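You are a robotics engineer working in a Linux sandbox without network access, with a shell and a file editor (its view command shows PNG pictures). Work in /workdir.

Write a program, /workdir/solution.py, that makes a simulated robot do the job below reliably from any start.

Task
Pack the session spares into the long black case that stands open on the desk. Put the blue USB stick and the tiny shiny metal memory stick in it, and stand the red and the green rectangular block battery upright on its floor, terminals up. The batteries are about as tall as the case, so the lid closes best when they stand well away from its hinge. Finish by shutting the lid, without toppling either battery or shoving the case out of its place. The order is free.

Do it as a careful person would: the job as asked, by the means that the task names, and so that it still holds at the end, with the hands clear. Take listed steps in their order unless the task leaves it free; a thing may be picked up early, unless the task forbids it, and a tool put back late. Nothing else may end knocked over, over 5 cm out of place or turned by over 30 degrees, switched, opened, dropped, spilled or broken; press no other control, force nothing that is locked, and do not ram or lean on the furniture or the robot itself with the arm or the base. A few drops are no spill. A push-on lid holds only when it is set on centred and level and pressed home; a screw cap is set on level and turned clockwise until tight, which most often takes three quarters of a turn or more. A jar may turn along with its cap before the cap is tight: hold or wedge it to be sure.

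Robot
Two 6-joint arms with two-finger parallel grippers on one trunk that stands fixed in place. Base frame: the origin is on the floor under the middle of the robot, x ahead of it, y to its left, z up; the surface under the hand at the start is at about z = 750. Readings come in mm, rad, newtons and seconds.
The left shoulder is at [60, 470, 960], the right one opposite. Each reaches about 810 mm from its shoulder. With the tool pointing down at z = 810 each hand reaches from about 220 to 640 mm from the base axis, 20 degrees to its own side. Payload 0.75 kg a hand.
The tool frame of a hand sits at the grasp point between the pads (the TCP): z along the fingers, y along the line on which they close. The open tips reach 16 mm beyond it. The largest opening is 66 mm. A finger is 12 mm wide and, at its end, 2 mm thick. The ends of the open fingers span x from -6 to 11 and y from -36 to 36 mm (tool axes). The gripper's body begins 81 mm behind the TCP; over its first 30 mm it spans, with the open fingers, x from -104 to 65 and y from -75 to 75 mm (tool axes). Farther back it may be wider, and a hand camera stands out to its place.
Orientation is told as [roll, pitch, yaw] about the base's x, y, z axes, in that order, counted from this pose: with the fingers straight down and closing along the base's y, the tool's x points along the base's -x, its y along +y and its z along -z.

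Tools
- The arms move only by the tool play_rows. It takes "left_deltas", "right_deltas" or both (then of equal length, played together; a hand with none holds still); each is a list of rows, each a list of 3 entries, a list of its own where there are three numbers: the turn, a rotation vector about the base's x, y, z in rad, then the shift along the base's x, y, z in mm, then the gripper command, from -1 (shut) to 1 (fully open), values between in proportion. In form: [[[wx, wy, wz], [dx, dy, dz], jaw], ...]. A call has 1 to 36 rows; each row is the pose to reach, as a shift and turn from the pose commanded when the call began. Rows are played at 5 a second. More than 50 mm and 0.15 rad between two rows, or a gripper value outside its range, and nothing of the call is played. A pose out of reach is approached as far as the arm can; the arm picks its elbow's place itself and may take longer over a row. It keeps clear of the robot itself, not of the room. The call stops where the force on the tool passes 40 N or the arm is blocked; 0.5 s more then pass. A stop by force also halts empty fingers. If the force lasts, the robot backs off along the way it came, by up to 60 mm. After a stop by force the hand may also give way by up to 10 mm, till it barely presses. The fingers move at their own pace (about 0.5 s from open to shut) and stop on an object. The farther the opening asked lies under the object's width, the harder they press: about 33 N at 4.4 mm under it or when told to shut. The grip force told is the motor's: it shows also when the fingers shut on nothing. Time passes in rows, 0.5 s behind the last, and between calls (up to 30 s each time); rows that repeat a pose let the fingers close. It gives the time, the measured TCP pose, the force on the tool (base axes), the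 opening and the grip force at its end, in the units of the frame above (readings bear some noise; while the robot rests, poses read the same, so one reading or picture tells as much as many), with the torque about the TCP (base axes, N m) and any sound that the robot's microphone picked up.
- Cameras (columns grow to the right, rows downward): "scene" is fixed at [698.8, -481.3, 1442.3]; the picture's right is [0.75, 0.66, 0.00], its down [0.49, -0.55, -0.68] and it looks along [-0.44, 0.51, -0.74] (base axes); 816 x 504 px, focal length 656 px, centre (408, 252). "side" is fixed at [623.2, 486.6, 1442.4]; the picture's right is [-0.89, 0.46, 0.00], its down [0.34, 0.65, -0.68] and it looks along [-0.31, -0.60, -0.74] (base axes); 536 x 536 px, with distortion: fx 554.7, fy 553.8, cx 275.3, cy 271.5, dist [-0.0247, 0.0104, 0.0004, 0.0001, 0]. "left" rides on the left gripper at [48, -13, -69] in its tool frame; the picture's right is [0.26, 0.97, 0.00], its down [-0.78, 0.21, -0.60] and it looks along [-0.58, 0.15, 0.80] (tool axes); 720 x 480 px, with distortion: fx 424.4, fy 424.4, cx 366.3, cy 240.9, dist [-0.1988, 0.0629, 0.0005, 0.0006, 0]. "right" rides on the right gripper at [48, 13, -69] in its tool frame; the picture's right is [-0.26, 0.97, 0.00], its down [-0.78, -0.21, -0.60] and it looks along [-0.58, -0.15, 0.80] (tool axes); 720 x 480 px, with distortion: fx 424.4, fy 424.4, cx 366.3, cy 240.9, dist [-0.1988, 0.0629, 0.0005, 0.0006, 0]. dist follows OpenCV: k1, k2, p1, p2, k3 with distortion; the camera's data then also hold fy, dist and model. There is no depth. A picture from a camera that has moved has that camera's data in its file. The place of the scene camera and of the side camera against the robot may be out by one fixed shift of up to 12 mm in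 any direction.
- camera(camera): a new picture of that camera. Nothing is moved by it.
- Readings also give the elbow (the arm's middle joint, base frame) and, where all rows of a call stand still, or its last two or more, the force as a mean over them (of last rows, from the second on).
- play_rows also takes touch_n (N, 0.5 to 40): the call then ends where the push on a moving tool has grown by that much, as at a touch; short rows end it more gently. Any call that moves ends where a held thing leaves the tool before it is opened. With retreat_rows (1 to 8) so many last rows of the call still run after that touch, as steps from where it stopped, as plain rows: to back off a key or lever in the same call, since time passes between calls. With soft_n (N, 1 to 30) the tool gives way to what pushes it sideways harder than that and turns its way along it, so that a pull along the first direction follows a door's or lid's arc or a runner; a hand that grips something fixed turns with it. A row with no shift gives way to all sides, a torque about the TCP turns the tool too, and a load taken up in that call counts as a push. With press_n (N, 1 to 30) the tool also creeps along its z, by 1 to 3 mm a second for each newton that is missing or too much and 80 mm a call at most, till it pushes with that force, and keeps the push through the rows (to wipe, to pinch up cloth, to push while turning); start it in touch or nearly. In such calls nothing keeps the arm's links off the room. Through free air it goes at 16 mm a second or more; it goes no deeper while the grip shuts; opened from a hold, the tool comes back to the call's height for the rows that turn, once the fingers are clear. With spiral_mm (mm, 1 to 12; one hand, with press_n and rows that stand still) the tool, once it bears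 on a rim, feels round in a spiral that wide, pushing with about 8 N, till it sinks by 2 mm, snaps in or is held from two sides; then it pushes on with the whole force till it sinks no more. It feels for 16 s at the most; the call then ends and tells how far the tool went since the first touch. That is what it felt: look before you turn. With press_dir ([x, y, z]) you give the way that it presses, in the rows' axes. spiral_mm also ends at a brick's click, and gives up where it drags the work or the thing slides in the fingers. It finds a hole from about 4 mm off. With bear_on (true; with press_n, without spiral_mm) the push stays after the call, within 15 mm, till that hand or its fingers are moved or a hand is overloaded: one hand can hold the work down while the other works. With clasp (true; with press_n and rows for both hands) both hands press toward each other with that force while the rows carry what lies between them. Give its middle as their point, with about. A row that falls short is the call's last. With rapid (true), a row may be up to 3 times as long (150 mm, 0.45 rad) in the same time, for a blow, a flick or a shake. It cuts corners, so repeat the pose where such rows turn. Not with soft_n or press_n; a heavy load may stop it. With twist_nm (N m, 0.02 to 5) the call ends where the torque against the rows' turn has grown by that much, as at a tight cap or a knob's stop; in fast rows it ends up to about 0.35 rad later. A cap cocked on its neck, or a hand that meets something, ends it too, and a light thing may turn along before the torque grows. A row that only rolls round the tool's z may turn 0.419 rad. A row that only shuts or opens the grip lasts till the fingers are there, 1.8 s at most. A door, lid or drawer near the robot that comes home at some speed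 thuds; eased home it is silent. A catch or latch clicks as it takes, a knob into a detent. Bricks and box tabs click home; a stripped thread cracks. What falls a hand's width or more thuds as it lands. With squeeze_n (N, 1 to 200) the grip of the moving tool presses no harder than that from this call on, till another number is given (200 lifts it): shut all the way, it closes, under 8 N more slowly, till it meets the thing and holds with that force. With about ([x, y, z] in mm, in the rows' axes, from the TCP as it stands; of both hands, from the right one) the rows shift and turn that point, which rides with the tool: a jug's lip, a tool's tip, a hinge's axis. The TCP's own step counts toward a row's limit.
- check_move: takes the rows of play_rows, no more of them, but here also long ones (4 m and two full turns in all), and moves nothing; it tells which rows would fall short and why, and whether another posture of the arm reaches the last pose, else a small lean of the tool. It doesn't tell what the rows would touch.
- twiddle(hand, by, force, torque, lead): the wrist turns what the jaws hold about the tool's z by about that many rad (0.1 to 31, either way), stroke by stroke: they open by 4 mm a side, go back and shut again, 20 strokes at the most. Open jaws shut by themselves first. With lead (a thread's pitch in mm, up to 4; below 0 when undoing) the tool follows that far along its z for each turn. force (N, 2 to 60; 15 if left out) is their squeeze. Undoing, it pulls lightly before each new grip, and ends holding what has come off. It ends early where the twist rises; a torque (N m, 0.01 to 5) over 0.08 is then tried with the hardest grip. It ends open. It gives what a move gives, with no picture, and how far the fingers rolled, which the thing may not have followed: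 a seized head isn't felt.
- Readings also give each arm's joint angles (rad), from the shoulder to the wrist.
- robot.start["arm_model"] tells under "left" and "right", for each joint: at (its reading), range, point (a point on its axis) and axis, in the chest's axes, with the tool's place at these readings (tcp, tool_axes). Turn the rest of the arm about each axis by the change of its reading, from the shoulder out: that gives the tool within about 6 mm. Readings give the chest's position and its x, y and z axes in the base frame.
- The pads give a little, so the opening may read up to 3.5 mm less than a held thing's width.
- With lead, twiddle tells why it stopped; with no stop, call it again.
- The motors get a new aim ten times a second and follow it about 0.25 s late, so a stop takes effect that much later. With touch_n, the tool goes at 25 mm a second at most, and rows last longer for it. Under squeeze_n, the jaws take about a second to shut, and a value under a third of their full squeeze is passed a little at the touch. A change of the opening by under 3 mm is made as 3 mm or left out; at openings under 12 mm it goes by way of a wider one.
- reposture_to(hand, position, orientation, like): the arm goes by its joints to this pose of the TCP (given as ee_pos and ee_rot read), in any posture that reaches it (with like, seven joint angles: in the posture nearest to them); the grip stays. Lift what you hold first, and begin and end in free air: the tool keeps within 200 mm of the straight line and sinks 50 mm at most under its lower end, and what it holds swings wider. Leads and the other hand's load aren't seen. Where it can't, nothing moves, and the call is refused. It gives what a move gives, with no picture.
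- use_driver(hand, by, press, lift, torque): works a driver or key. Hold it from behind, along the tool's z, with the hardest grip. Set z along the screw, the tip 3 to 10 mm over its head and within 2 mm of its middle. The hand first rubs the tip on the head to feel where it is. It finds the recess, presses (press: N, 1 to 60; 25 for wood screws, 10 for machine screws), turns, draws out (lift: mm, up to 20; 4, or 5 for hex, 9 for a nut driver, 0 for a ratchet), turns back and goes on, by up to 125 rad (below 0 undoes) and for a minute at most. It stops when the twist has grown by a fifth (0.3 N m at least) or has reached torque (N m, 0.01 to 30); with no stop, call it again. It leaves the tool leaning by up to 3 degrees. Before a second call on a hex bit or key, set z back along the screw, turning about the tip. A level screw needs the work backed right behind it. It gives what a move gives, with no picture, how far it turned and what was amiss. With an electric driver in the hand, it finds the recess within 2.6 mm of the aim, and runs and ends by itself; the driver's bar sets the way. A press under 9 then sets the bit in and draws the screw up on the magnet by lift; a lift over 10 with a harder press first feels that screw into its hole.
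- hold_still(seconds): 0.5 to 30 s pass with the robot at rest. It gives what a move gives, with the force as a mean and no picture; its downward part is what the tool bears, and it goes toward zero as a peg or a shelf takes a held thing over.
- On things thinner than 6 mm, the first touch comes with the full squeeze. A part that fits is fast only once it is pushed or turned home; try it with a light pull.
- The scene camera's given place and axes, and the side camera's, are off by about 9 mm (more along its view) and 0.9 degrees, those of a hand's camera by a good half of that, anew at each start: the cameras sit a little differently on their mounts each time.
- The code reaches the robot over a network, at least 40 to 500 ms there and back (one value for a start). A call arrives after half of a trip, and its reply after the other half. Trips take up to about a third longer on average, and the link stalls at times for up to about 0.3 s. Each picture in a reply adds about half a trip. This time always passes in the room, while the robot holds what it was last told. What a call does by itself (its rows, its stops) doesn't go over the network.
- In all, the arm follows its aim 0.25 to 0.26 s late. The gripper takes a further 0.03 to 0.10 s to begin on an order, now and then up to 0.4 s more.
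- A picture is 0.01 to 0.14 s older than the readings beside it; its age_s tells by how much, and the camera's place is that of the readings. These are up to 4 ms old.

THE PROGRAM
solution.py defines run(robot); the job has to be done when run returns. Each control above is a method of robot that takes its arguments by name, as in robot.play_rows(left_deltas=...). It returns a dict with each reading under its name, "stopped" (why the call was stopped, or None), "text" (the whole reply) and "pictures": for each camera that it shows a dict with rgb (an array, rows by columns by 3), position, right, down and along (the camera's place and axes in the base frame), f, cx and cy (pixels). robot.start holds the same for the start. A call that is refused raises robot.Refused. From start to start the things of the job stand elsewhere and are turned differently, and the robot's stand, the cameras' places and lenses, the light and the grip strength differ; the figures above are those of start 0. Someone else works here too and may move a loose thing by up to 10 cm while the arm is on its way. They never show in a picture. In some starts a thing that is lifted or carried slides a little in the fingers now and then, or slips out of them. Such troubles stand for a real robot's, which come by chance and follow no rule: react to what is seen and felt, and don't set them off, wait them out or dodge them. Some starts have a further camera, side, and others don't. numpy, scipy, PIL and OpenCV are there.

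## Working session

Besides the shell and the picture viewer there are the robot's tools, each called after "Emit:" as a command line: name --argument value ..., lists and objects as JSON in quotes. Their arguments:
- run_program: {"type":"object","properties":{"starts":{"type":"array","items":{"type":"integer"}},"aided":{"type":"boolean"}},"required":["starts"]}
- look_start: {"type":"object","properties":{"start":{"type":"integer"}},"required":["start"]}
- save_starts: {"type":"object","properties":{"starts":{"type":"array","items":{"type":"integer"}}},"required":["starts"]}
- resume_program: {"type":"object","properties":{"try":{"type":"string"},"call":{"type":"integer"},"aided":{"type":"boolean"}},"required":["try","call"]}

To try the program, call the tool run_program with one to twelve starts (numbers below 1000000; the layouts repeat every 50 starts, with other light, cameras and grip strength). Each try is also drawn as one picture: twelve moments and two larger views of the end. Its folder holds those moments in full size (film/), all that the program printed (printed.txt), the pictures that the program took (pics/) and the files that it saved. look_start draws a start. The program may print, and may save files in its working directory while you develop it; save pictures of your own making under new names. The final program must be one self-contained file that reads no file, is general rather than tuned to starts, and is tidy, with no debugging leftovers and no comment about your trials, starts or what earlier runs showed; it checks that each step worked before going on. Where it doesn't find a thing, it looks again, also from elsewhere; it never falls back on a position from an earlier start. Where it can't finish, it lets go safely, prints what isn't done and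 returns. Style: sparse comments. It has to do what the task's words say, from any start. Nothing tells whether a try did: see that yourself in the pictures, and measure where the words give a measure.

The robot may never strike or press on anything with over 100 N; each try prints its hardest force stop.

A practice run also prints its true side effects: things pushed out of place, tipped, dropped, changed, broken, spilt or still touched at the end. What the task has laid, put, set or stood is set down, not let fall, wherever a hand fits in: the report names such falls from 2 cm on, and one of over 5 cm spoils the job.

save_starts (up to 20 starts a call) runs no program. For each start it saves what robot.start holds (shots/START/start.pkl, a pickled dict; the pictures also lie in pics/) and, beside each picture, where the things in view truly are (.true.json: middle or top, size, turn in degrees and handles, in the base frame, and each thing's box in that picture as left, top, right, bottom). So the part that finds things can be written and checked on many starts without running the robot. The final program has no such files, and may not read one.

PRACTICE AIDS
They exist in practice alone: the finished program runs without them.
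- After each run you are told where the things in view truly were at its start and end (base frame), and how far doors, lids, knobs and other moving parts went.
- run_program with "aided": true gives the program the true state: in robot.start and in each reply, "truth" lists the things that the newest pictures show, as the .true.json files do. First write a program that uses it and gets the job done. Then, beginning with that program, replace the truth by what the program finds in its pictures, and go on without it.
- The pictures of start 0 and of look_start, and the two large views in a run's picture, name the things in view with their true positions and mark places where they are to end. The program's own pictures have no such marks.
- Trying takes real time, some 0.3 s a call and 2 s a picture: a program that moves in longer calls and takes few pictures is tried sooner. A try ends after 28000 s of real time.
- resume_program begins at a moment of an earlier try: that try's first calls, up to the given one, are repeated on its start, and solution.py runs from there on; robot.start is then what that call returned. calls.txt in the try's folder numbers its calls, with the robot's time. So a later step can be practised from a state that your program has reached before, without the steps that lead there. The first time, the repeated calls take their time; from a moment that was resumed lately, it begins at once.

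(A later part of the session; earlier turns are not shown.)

View /workdir/dev/m.png

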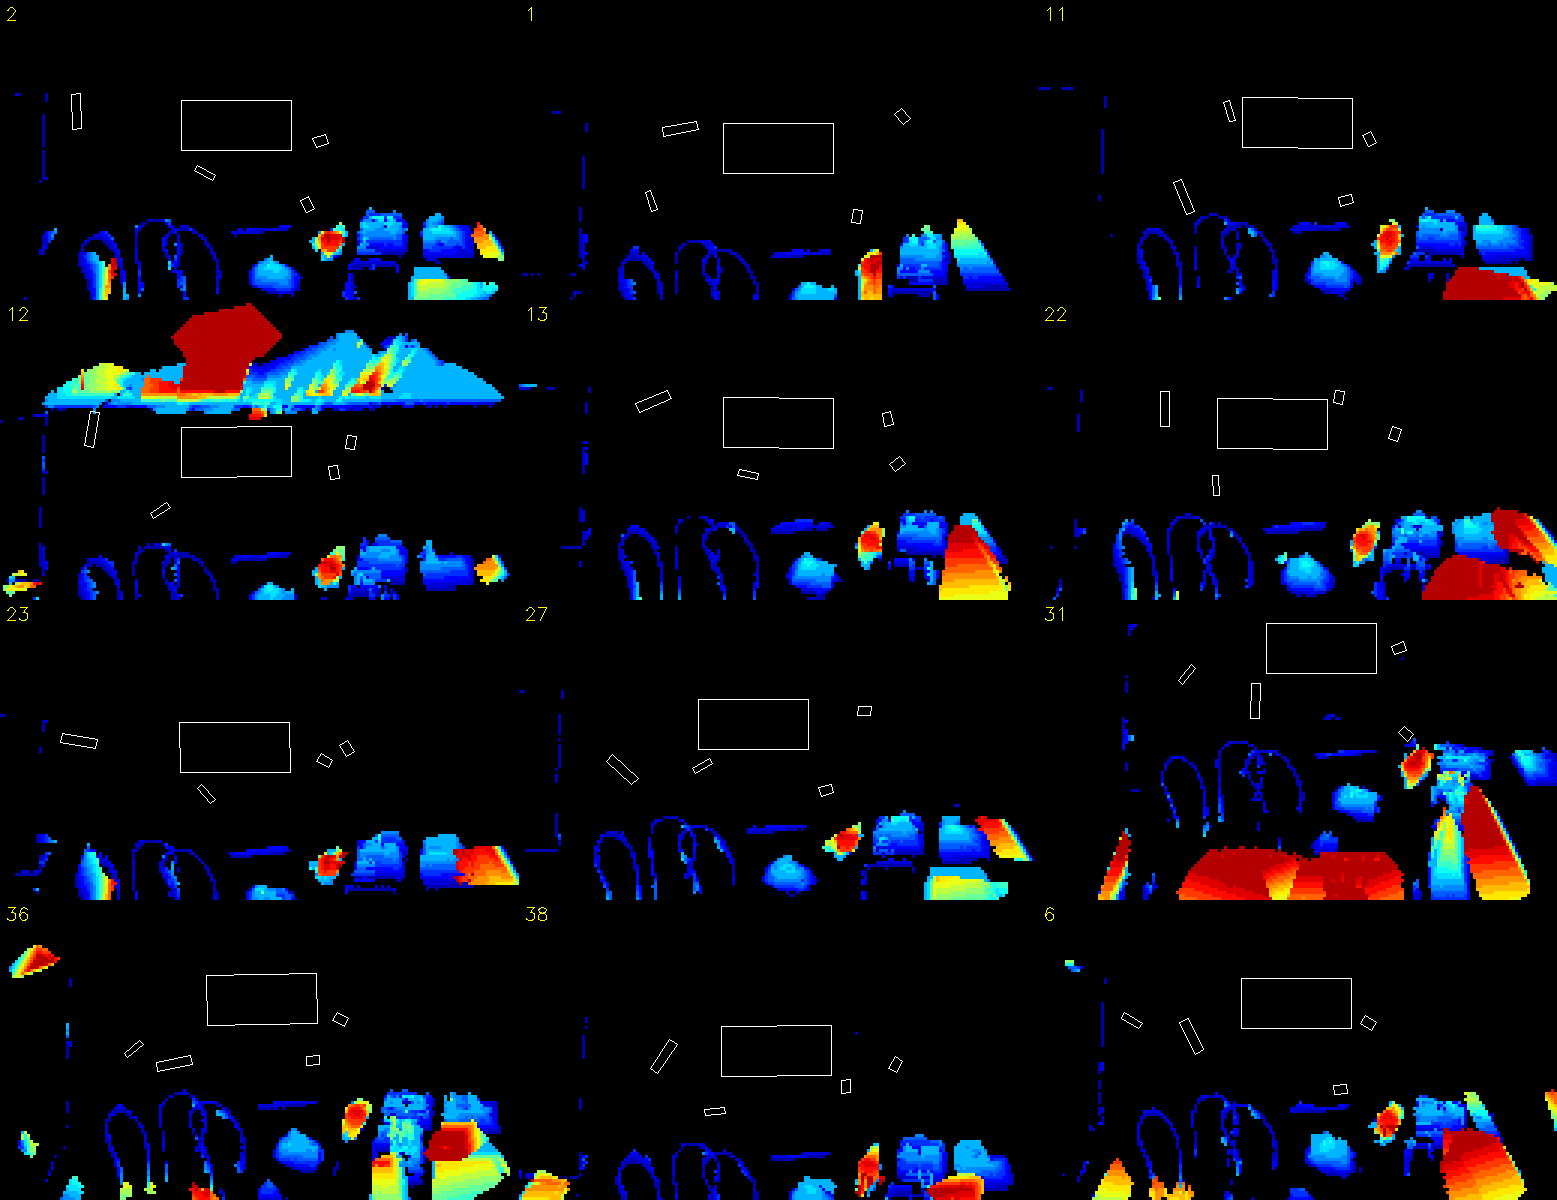

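```bash
cd /workdir; ls; wc -l src/*.py; cat src/a_geom.py src/b_view.py
```

```text
ba0.py
dev
devlib.py
devwrap.py
dv.py
e1.py
e2.py
e3.py
e4.py
e5.py
exp_base.py
exp_rig.py
fing.py
fit0.py
lag.py
mlog.py
mont.py
pics
runs
shots
solution.py
src
start0
t1.py
t2.py
t3.py
t4.py
tab.py
  174 src/a_geom.py
  350 src/b_view.py
  126 src/c_rig.py
  238 src/d_scene.py
  888 total
"""Pack two sticks and two block batteries into the open case and shut its lid."""
import cv2
import numpy as np
from scipy import ndimage
from scipy.spatial.transform import Rotation

DESK = 750.0
UP = np.array([0.0, 0.0, 1.0])
DOWNWARD = np.diag([-1.0, 1.0, -1.0])
CUBE = np.array([[a, b, c] for a in (-1, 1) for b in (-1, 1) for c in (-1, 1)], float)
HANDS = ("left", "right")
WIDEST = 66.0


def turn(vector):
    return Rotation.from_rotvec(vector).as_matrix()


def turn_of(matrix):
    return Rotation.from_matrix(matrix).as_rotvec()


def yawed(angle):
    return turn(np.multiply.outer(angle, UP))


def aimed(yaw, roll=0.0, pitch=0.0):
    """Tool attitude from angles in degrees, counted from fingers straight down."""
    return turn(np.radians([roll, pitch, 0.0])) @ yawed(np.radians(yaw)) @ DOWNWARD


def unit(v):
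    return v / (np.linalg.norm(v, axis=-1, keepdims=True) + 1e-12)


def dot(a, b):
    return (a * b).sum(-1)


def apply(matrix, v):
    return (matrix @ v[..., None])[..., 0]


def skew(v):
    return np.cross(np.eye(3), v[..., None, :])


def proper(matrix):
    u, _, vt = np.linalg.svd(matrix)
    return u @ vt


def blur(image, sigma):
    return cv2.GaussianBlur(image, (0, 0), sigma)


def disk(radius):
    return cv2.getStructuringElement(cv2.MORPH_ELLIPSE, (2 * radius + 1, 2 * radius + 1))


def ramp(value, low, high):
    return np.clip((value - low) / (high - low), 0, 1)


class Box:
    """A solid block; its turn and centre may be stacks of several poses."""

    def __init__(self, centre, size, R=np.eye(3)):
        self.centre, self.half, self.R = np.asarray(centre, float), np.asarray(size, float) / 2, R

    def moved(self, R, p):
        return Box(apply(R, self.centre) + p, 2 * self.half, R @ self.R)

    def grown(self, by):
        return Box(self.centre, 2 * (self.half + by), self.R)

    def corners(self):
        return self.centre + (CUBE * self.half) @ self.R.T

    def surface(self, step):
        grid = np.meshgrid(*[np.linspace(-1, 1, int(2 * half / step) + 2) for half in self.half])
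        grid = np.stack(grid, -1).reshape(-1, 3)
        return self.centre + (grid[np.abs(grid).max(1) == 1] * self.half) @ self.R.T

    def distance(self, points):
        x, y, z = np.moveaxis(np.abs((points - self.centre) @ self.R) - self.half, -1, 0)
        outside = np.sqrt(np.maximum(x, 0) ** 2 + np.maximum(y, 0) ** 2 + np.maximum(z, 0) ** 2)
        return outside + np.minimum(np.maximum(np.maximum(x, y), z), 0)

    def entry(self, origin, rays):
        """How far along each ray it is first met."""
        start, along = (origin - self.centre) @ self.R, rays @ self.R + 1e-9
        near = ((-np.sign(along) * self.half - start) / along).max(-1)
        far = ((np.sign(along) * self.half - start) / along).min(-1)
        return np.where((near < far) & (far > 0), near, 1e4)


class Trouble(Exception):
    """A step did not go as planned."""


class Arm:
    """Kinematics of one arm, with the errors between its readings and its true pose."""

    JOINTS = [0, 1, 3, 4, 5, 6]
    SAGGING = [1, 2, 3, 4]

    def __init__(self, name, start):
        model = start["arm_model"][name]
        chest = np.array(start["chest position"])
        self.name = name
        self.side = 1 if name == "left" else -1
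        self.at = np.array(model["at"])[self.JOINTS]
        self.range = np.array(model["range"])[self.JOINTS]
        self.axes = unit(np.array(model["axis"])[self.JOINTS])
        self.points = np.array(model["point"])[self.JOINTS] + chest
        self.tcp = np.array(model["tcp"]) + chest
        self.attitude = proper(np.array(model["tool_axes"]).T)
        self.shoulder, elbow, wrist = self.points[[1, 2, 4]]
        self.lengths = np.linalg.norm([elbow - self.shoulder, wrist - elbow, self.tcp - wrist], axis=1)
        self.signs = np.sign([self.axes[0, 2], 1, 1, self.axes[3] @ (wrist - elbow), 1,
                              self.axes[5] @ self.attitude[:, 2]])
        self.zero = np.zeros(6)
        self.zero = self.at - self.solve(self.attitude, self.tcp)
        # joint offsets, sag under gravity, turn and shift of the camera on its mount
        self.errors = np.zeros(16)

    def chain(self, q):
        """Tool pose, joint axes and points on them, for joint angles q."""
        R = np.broadcast_to(np.eye(3), q.shape[:-1] + (3, 3))
        t = np.zeros(q.shape[:-1] + (3,))
        axes, points = [], []
        for k, (axis, point) in enumerate(zip(self.axes, self.points)):
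            axes.append(R @ axis)
            points.append(R @ point + t)
            R = R @ turn(np.multiply.outer(q[..., k] - self.at[k], axis))
            t = points[-1] - R @ point
        return R @ self.attitude, R @ self.tcp + t, np.stack(axes, -2), np.stack(points, -2)

    def solve(self, R, p):
        """Elbow-up joint angles for a tool pose; NaN where it is out of reach."""
        upper, fore, hand = self.lengths
        z = R[..., 2]
        wrist = p - hand * z - self.shoulder
        azimuth = np.arctan2(wrist[..., 1], wrist[..., 0])
        span = np.linalg.norm(wrist, axis=-1)
        with np.errstate(invalid="ignore"):
            lean = np.arccos(wrist[..., 2] / span) - np.arccos((upper ** 2 + span ** 2 - fore ** 2) / (2 * upper * span))
            bend = np.arccos((span ** 2 - upper ** 2 - fore ** 2) / (2 * upper * fore))
        c, s, slope = np.cos(azimuth), np.sin(azimuth), lean + bend
        forearm = np.stack([c * np.sin(slope), s * np.sin(slope), np.cos(slope)], -1)
        level = np.stack([-s, c, 0 * c], -1)
        hinge = unit(np.cross(forearm, z))
        roll = np.arctan2(dot(np.cross(level, hinge), forearm), dot(level, hinge))
        pitch = np.arccos(np.clip(dot(forearm, z), -1, 1))
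        spin = np.arctan2(dot(np.cross(hinge, R[..., 1]), z), dot(hinge, R[..., 1]))
        return np.stack([azimuth, lean, bend, roll, pitch, spin], -1) * self.signs + self.zero

    def moments(self, q):
        R, p, axes, points = self.chain(q)
        weight = p - R @ [25.0, 0.0, 110.0]
        return dot(np.cross(weight[..., None, :] - points, -UP), axes) / 300

    def offsets(self, q):
        sag = np.zeros(6)
        sag[self.SAGGING] = self.errors[6:10]
        return self.errors[:6] + sag * self.moments(q)

    def true_pose(self, R, p, q):
        """Where something on the hand truly is that is read at (R, p) with joint angles q."""
        read_R, read_p = self.chain(q)[:2]
        true_R, true_p = self.chain(q + self.offsets(q))[:2]
        change = true_R @ read_R.T
        return change @ R, change @ (p - read_p) + true_p


# Finger sections, from the tip back: distance, least and most x, inner and outer face.
FINGER = np.array([[0, -1, 9, 0, 2], [30, -12, 16, 3, 15], [52, -22, 27, 5, 25], [66, -27, 35, 5, 27],
                   [76, -27, 35, 5, 27], [97, -17, 25, 5, 29]], float)
TIP_X, TIP_Z = 4.0, 16.0
# rail, housing, camera and wrist of a gripper, in the tool frame
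GRIPPER = [Box([0, 0, -94], [64, 150, 26]), Box([-68, 0, -105], [72, 44, 48]), Box([48, 0, -88], [34, 50, 40]),
           Box([0, 0, -165], [56, 56, 116])]
MAP_ORIGIN, MAP_SHAPE = np.array([180.0, -520.0]), (600, 1040)


def finger_points(gap, side, step=6.0):
    """Points along the edges of one finger, in the tool frame."""
    back = np.r_[np.arange(0, FINGER[-1, 0], step), FINGER[-1, 0]]
    x0, x1, y0, y1 = (np.interp(back, FINGER[:, 0], FINGER[:, k]) for k in range(1, 5))
    return np.vstack([np.c_[x, side * (gap / 2 + y), TIP_Z - back] for x in (x0, x1) for y in (y0, y1)])


def fingertip_outline(gap):
    """Points on the outline of both fingertips, and points just inside of each."""
    s = np.linspace(2, 28, 14)[:, None]
    points, inner = [], []
    for side in (-1, 1):
        mirror = np.array([1, side, 1])
        end = np.array([8.97, gap / 2, TIP_Z]) - np.linspace(2, 7.8, 7)[:, None] * [1, 0, 0]
        rear = np.array([-0.87, gap / 2, TIP_Z]) + s * [-0.36, 0.1, -1]
        front = np.array([8.97, gap / 2 + 2.03, TIP_Z]) + s * [0.2, 0.43, -1]
        for edge in (end, rear, front):
            points.append(np.stack([edge, edge + unit(edge[1] - edge[0])], 1) * mirror)
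            inner.append(np.tile(np.array([3, gap / 2 + 2, 4]) * mirror, (len(edge), 1)))
    return np.vstack(points), np.vstack(inner)


def sample(image, pixels, outside=0.0):
    """Bilinear values of an image at pixels of any shape."""
    flat = np.asarray(pixels, np.float32).reshape(-1, 2)
    padded = np.full((-len(flat) % 1024 + len(flat), 2), -9, np.float32)
    padded[:len(flat)] = flat
    values = cv2.remap(image, padded.reshape(-1, 1024, 2), None, cv2.INTER_LINEAR, borderValue=(outside,) * 4)
    return values.reshape((-1,) + image.shape[2:])[:len(flat)].reshape(pixels.shape[:-1] + image.shape[2:])


class View:
    """One picture, with the best known pose of its camera."""

    def __init__(self, name, picture, reading, arm=None):
        self.name, self.arm = name, arm
        self.rgb = np.ascontiguousarray(picture["rgb"], np.uint8)
        self.focal = np.array([picture["f"], picture.get("fy", picture["f"])], float)
        self.centre = np.array([picture["cx"], picture["cy"]], float)
        self.dist = np.array(picture.get("dist", np.zeros(5)), float)
        self.read_R = proper(np.array([picture["right"], picture["down"], picture["along"]], float).T)
        self.read_t = np.array(picture["position"], float)
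        self.R, self.t = self.read_R, self.read_t
        self.reading = reading
        if arm:
            self.q, self.gap = joints_of(reading, arm), reading[name + "_finger_gap"]
            self.tool_R, self.tool_p = read_pose(reading, arm)
        self.sort_colours()

    def pixels(self, local):
        """Pixels of points in the camera's own axes; far off the picture where they can't be seen."""
        depth = np.maximum(local[..., 2], 1e-3)
        x, y = local[..., 0] / depth, local[..., 1] / depth
        r2 = np.minimum(x * x + y * y, 2.5)
        k1, k2, p1, p2, k3 = self.dist
        k = 1 + r2 * (k1 + r2 * (k2 + r2 * k3))
        x, y = np.clip(x, -5, 5), np.clip(y, -5, 5)
        bent = [x * k + 2 * p1 * x * y + p2 * (r2 + 2 * x * x), y * k + p1 * (r2 + 2 * y * y) + 2 * p2 * x * y]
        return np.stack(bent, -1) * self.focal + self.centre

    def project(self, points):
        return self.pixels((points - self.t) @ self.R)

    def rays(self, pixels):
        K = np.array([[self.focal[0], 0, self.centre[0]], [0, self.focal[1], self.centre[1]], [0, 0, 1]])
        flat = cv2.undistortPointsIter(np.array(pixels, float).reshape(-1, 1, 2), K, self.dist, None, None, (3, 30, 1e-8))
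        return np.c_[flat.reshape(-1, 2), np.ones(len(flat))] @ self.R.T

    def on_level(self, pixels, z):
        rays = self.rays(pixels)
        return self.t + rays * ((z - self.t[2]) / np.minimum(rays[:, 2:], -1e-3))

    def sort_colours(self):
        """How much each pixel is of each paint. Wood, grey and blue lie on one curve of hues."""
        light, warm, red = colours_of(blur(self.rgb.astype(np.float32), 0.9))
        off_curve = red - np.interp(warm - red, [-0.6, 0, 0.5, 0.9, 1.3, 2], [-0.45, 0.02, 0.29, 0.46, 0.53, 0.57])
        wood = np.interp(light, [1.5, 2.4, 4.3, 4.9, 5.15, 5.55], [0.8, 1.45, 1.4, 1.05, 0.72, 0.22])
        paints = {"red": ramp(off_curve - np.interp(light, [2.4, 3.0, 3.4], [0.6, 0.2, 0.05]), 0.03, 0.33),
                  "green": ramp(-off_curve - np.interp(light, [1.5, 2.4, 4.7, 5.0], [0.3, 0, 0, 0.18]), 0.05, 0.27),
                  "blue": ramp(-warm, 0.0, 0.28) * ramp(light, 2.0, 2.8),
                  "pale": ramp(warm / wood, 0.9, 0.4)}
        paints["grey"] = paints["pale"] * (1 - np.max([paints[name] for name in ("red", "green", "blue")], axis=0))
        paints["black"] = (paints["grey"] + ramp(light, 4.9, 2.9)) / 2
        self.paints = {name: (255 * paint).astype(np.uint8) for name, paint in paints.items()}
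        for name in ("red", "green", "blue"):
            self.paints[name] = cv2.morphologyEx(self.paints[name], cv2.MORPH_CLOSE, disk(4 if self.arm else 2))

    def cover(self, solids, grow=0):
        """Mask of the pixels that convex solids cover; each is given by points on its edges."""
        mask = np.zeros(self.rgb.shape[:2], np.uint8)
        for points in solids:
            local = (points - self.t) @ self.R
            local = local[local[:, 2] > 2]
            if len(local) < 3:
                continue
            flat = np.clip(local[:, :2] / local[:, 2:], -30, 30).astype(np.float32)
            hull = cv2.convexHull(flat)[:, 0]
            rim = (hull[:, None] + np.linspace(0, 1, 16)[:, None] * (np.roll(hull, -1, 0) - hull)[:, None]).reshape(-1, 2)
            rim *= np.minimum(1, 4.5 / (np.abs(rim).max(1, keepdims=True) + 1e-6))
            outline = self.pixels(np.c_[rim, np.ones(len(rim))])
            cv2.fillPoly(mask, [np.round(outline * 8).astype(np.int32)], 1, shift=3)
        return (cv2.dilate(mask, disk(grow)) if grow else mask) > 0

    def own_fingers(self, grow=6):
        if not self.arm:
            return np.zeros(self.rgb.shape[:2], bool)
        R, p = self.arm.true_pose(self.tool_R, self.tool_p, self.q)
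        fingers = [finger_points(self.gap, side) for side in (-1, 1)]
        parts = [f[(f[:, 2] <= near) & (f[:, 2] >= far)] for f in fingers for near, far in ((16, -27), (-25, -90))]
        return self.cover([part @ R.T + p for part in parts], grow)

    def flatten(self, image, z=DESK, outside=0.0):
        """The image as seen from above on a level plane, at one pixel per mm."""
        rows, cols = MAP_SHAPE
        x, y = np.meshgrid(np.arange(-4, rows + 4, 4) + 1.5, np.arange(-4, cols + 4, 4) + 1.5, indexing="ij")
        coarse = self.project(np.stack([x + MAP_ORIGIN[0], y + MAP_ORIGIN[1], np.full(x.shape, z)], -1))
        fine = cv2.resize(coarse.astype(np.float32), None, fx=4, fy=4)[4:-4, 4:-4]
        return cv2.remap(image, fine, None, cv2.INTER_LINEAR, borderValue=(outside,) * 4)

    def find_grain(self):
        """Fine texture of the bare desk, flattened, and where there is any."""
        height = self.t[2] - DESK
        flat = self.flatten(blur(self.rgb.astype(np.float32), max(0.3, 0.45 * self.focal[0] / height)))
        _, warm, red = colours_of(blur(flat, 1))
        bare = (warm > 0.95) & (red > 0.24 * warm) & (red < 0.3 + 0.33 * warm) & (flat[..., 0] > 14)
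        bare = cv2.morphologyEx(bare.astype(np.uint8), cv2.MORPH_CLOSE, disk(1))
        bare &= self.flatten((~self.own_fingers()).astype(np.uint8))
        x, y = np.ogrid[:MAP_SHAPE[0], :MAP_SHAPE[1]]
        near = np.hypot(x + MAP_ORIGIN[0] - self.t[0], y + MAP_ORIGIN[1] - self.t[1]) < 2.2 * height
        bare = (cv2.erode(bare, disk(3)) * near).astype(np.float32)

        def mean(image, sigma):
            return blur(image * bare, sigma) / (blur(bare, sigma) + 1e-4)

        light = np.log(flat.sum(2) + 10)
        detail = (mean(light, 0.8) - mean(light, 3)) * bare
        self.grain = (40 * np.clip(detail / (np.sqrt(mean(detail ** 2, 6)) + 0.004), -3, 3)).astype(np.int8)
        self.bare = bare > 0
        self.grain_pose = self.R, self.t


def colours_of(rgb):
    logs = np.log(np.maximum(rgb, 0) + 3)
    return logs.mean(-1), logs[..., 0] - logs[..., 2], logs[..., 0] - logs[..., 1]


def joints_of(reading, arm):
    return np.array(reading[arm.name + "_joint angles"])[arm.JOINTS]


def read_pose(reading, arm):
    R = Rotation.from_euler("xyz", reading[arm.name + "_ee_rot"]).as_matrix() @ DOWNWARD
    return R, np.array(reading[arm.name + "_ee_pos"], float)


def match_grain(a, b, reach, twist=0.0):
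    """Rays of two views to the same spots of the desk, with the weight of each match."""
    half = 20
    first = a.grain.astype(np.float32)
    second = cv2.copyMakeBorder(b.grain.astype(np.float32), *[reach] * 4, cv2.BORDER_CONSTANT) + 0.01
    shared = cv2.blur((a.bare & b.bare).astype(np.float32), (2 * half, 2 * half))
    spots = np.argwhere(shared[2 * half:-2 * half:half, 2 * half:-2 * half:half] > 0.6) * half + 2 * half
    found = []
    for i, j in spots[::1 + len(spots) // 160]:
        warp = cv2.getRotationMatrix2D((float(j), float(i)), twist, 1) - [[0, 0, j - half], [0, 0, i - half]]
        patch = cv2.warpAffine(first, warp, (2 * half + 1,) * 2)
        score = cv2.matchTemplate(second[i - half:i + half + 2 * reach + 1, j - half:j + half + 2 * reach + 1],
                                  patch, cv2.TM_CCORR_NORMED)
        _, peak, _, (x, y) = cv2.minMaxLoc(score)
        if peak < 0.35 or not (0 < x < 2 * reach and 0 < y < 2 * reach):
            continue
        n = score[y - 1:y + 2, x - 1:x + 2].astype(float)
        mixed = (n[2, 0] + n[0, 2] - n[2, 2] - n[0, 0]) / 4
        sharp = np.array([[2 * peak - n[2, 1] - n[0, 1], mixed], [mixed, 2 * peak - n[1, 2] - n[1, 0]]])
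        if np.linalg.eigvalsh(sharp)[0] < 0.006:
            continue
        shift = np.linalg.solve(sharp, [(n[2, 1] - n[0, 1]) / 2, (n[1, 2] - n[1, 0]) / 2])
        if np.abs(shift).max() < 1.2:
            found.append([i, j, i + y - reach + shift[0], j + x - reach + shift[1], *np.linalg.cholesky(sharp).T.ravel()])
    if len(found) < 9:
        return None
    found = np.array(found)
    mapping, good = cv2.findHomography(found[:, :2], found[:, 2:4], cv2.RANSAC, 1.5 + reach / 30)
    if mapping is None or good.sum() < max(9 + reach // 12, 0.3 * len(found)):
        return None
    if np.abs(mapping[:2, :2] - np.eye(2)).max() > 0.9:
        return None
    found = found[good.ravel() > 0]
    rays = [(np.c_[spot + MAP_ORIGIN, np.full(len(spot), DESK)] - view.grain_pose[1]) @ view.grain_pose[0]
            for view, spot in ((a, found[:, :2]), (b, found[:, 2:4]))]
    return rays[0], rays[1], 4 * found[:, 4:].reshape(-1, 2, 2)


class Calibration:
    """Finds the errors of the arms and cameras from the desk's grain and the fingertips in the pictures."""

    ARM_SPREAD = np.r_[0.03, 0.006, 0.008, 0.06, 0.05, 0.08, [0.007] * 4, [0.006] * 3, [4.0] * 3]
    FIXED_SPREAD = np.r_[[0.011] * 3, [8.0] * 3]
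    HAND_SPREAD = np.r_[[0.002] * 3, [0.6] * 3]

    def __init__(self, arms):
        self.arms = arms
        self.views, self.matches, self.tips = [], {}, {}
        self.values = np.zeros(32)
        self.spread = np.tile(self.ARM_SPREAD, 2)
        self.doubt = self.spread

    def add(self, view):
        twins = [v for v in self.views if v.name == view.name and not v.arm]
        view.slot = twins[0].slot if twins else len(self.values)
        if not twins:
            self.values = np.r_[self.values, np.zeros(6)]
            self.spread = np.r_[self.spread, self.HAND_SPREAD if view.arm else self.FIXED_SPREAD]
        self.views.append(view)
        self.place(view)

    def place(self, view):
        """Set a view's pose from the present values; returns how it changes with them."""
        R, t = view.read_R, view.read_t
        change = np.zeros((6, len(self.values)))
        change[:, view.slot:view.slot + 6] = np.eye(6)
        if view.arm:
            arm, first = view.arm, 16 * HANDS.index(view.name)
            R, t = arm.true_pose(turn(view.tool_R @ arm.errors[10:13]) @ R, t + view.tool_R @ arm.errors[13:], view.q)
            tool, _, axes, points = arm.chain(view.q + arm.offsets(view.q))
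            twists = np.hstack([axes, np.cross(axes, t - points)]).T
            change[:, first:first + 6] = twists
            change[:, first + 6:first + 10] = (twists * arm.moments(view.q))[:, arm.SAGGING]
            change[:3, first + 10:first + 13] = change[3:, first + 13:first + 16] = tool
        slack = self.values[view.slot:view.slot + 6]
        view.R, view.t = turn(slack[:3]) @ R, t + slack[3:]
        return change

    def solve(self, rounds):
        count = len(self.views)
        for _ in range(rounds):
            change = np.vstack([self.place(view) for view in self.views])
            normal, slope = np.zeros((6 * count, 6 * count)), np.zeros(6 * count)
            for (i, j), (rays_i, rays_j, weight) in self.matches.items():
                (spot_i, move_i), (spot_j, move_j) = self.hits(self.views[i], rays_i), self.hits(self.views[j], rays_j)
                miss = apply(weight, spot_i - spot_j)
                moves = weight @ np.concatenate([move_i, -move_j], 2)
                # misses count against the cameras' heights, or the whole scene would shrink
                moves[..., [5, 11]] -= miss[..., None] / (self.views[i].t[2] + self.views[j].t[2] - 2 * DESK)
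                trusted = (moves / (1 + dot(miss, miss))[:, None, None]).reshape(-1, 12)
                index = np.r_[6 * i:6 * i + 6, 6 * j:6 * j + 6]
                normal[np.ix_(index, index)] += trusted.T @ moves.reshape(-1, 12)
                slope[index] += trusted.T @ miss.ravel()
            normal = change.T @ normal @ change + np.diag(self.spread ** -2.0)
            slope = change.T @ slope + self.values / self.spread ** 2
            for name, (information, mount) in self.tips.items():
                index = np.arange(10, 16) + 16 * HANDS.index(name)
                normal[np.ix_(index, index)] += information
                slope[index] += information @ (self.values[index] - mount)
            self.values = self.values - np.linalg.solve(normal, slope)
            for k, name in enumerate(HANDS):
                self.arms[name].errors = self.values[16 * k:16 * k + 16]
        self.doubt = np.sqrt(np.diag(np.linalg.inv(normal)))
        for view in self.views:
            self.place(view)

    @staticmethod
    def hits(view, rays):
        rays = rays @ view.R.T
        rays = rays * ((DESK - view.t[2]) / rays[:, 2:])
        onto = np.concatenate([np.broadcast_to(np.eye(2), (len(rays), 2, 2)), -rays[:, :2, None] / rays[:, 2:, None]], 2)
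        return (view.t + rays)[:, :2], np.concatenate([-onto @ skew(rays), onto], 2)

    def link(self, i, reach, partners, twists=(0,)):
        view = self.views[i]
        others = [j for j, v in enumerate(self.views) if j != i and hasattr(v, "bare") and v.slot != view.slot]
        shared = {j: (view.bare[::4, ::4] & self.views[j].bare[::4, ::4]).sum() for j in others}
        for j in sorted(others, key=shared.get, reverse=True)[:partners]:
            if (j, i) in self.matches or shared[j] < 150:
                continue
            found = [match_grain(view, self.views[j], reach, twist) for twist in twists]
            found = [match for match in found if match]
            if found:
                self.matches[i, j] = max(found, key=lambda match: len(match[0]))

    def support(self, i):
        return sum(len(match[0]) for pair, match in self.matches.items() if i in pair)

    def restart(self):
        """Calibrate from all pictures so far, however far off the poses still are."""
        for name in HANDS:
            self.find_fingertips(name)
        for reach, twists in ((52, (-5, 0, 5)), (20, (0,)), (5, (0,))):
            self.solve(1)
            self.matches = {}
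            for view in self.views:
                view.find_grain()
            for i in range(len(self.views)):
                self.link(i, reach, 5, twists)
            self.solve(12)

    def refine(self, view):
        view.find_grain()
        self.link(self.views.index(view), 8, 4)
        self.solve(3)

    def find_fingertips(self, name):
        """Where the camera sits on the hand, from the outline of the open fingers."""
        views = [v for v in self.views if v.name == name and v.gap > 60]
        view = views[0]
        given_R = Rotation.from_matrix([v.tool_R.T @ v.read_R for v in views]).mean().as_matrix()
        given_t = np.median([v.tool_R.T @ (v.read_t - v.tool_p) for v in views], axis=0)
        edges, inner = fingertip_outline(np.median([v.gap for v in views]))
        light = np.sqrt(blur(np.percentile([v.rgb[..., 0] for v in views], 85, axis=0).astype(np.float32), 0.8))

        def seen(mount, points):
            return view.pixels((points - given_t - mount[..., None, 3:]) @ turn(mount[..., :3]) @ given_R)

        mount = np.zeros(6)
        along = unit(seen(mount, edges[:, 1]) - seen(mount, edges[:, 0]))
        across = np.c_[-along[:, 1], along[:, 0]]
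        across *= np.sign(dot(across, seen(mount, edges[:, 0]) - seen(mount, inner)))[:, None]
        steps = np.arange(-13, 13.1, 0.75)
        shifts = np.stack(np.meshgrid(steps, steps, steps[::2]), -1).reshape(-1, 3)
        shifts = np.c_[0 * shifts, shifts]
        spots = seen(shifts, edges[:, 0])
        rise = sample(light, spots + 3 * across) - sample(light, spots - 3 * across)
        mount = shifts[np.clip(rise, -2, 4).mean(1).argmax()]
        nudges = np.diag([1e-4] * 3 + [1e-2] * 3)
        for reach in (5, 3, 2, 2):
            offsets = np.arange(-reach - 0.5, reach + 0.6, 0.25)
            spots = seen(mount, edges[:, 0])
            profile = sample(light, spots[:, None] + offsets[:, None] * across[:, None]) ** 2
            rise = profile[:, 4:] - profile[:, :-4]
            peak = np.maximum(rise - 0.6 * rise.max(1, keepdims=True), 0) + 1e-6
            miss = dot(peak, offsets[2:-2]) / peak.sum(1)
            weight = (rise.max(1) > 10) / (1 + (3 * miss / reach) ** 2)
            moves = (dot(seen(mount + nudges, edges[:, 0]) - spots, across) / nudges.sum(1)[:, None]).T
            information = moves.T * weight @ moves
            prior = np.diag(self.ARM_SPREAD[10:] ** -2.0)
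            mount = mount + np.linalg.solve(information + prior, moves.T @ (weight * miss) - prior @ mount)
        if weight.mean() > 0.4:
            self.tips[name] = information, mount
```

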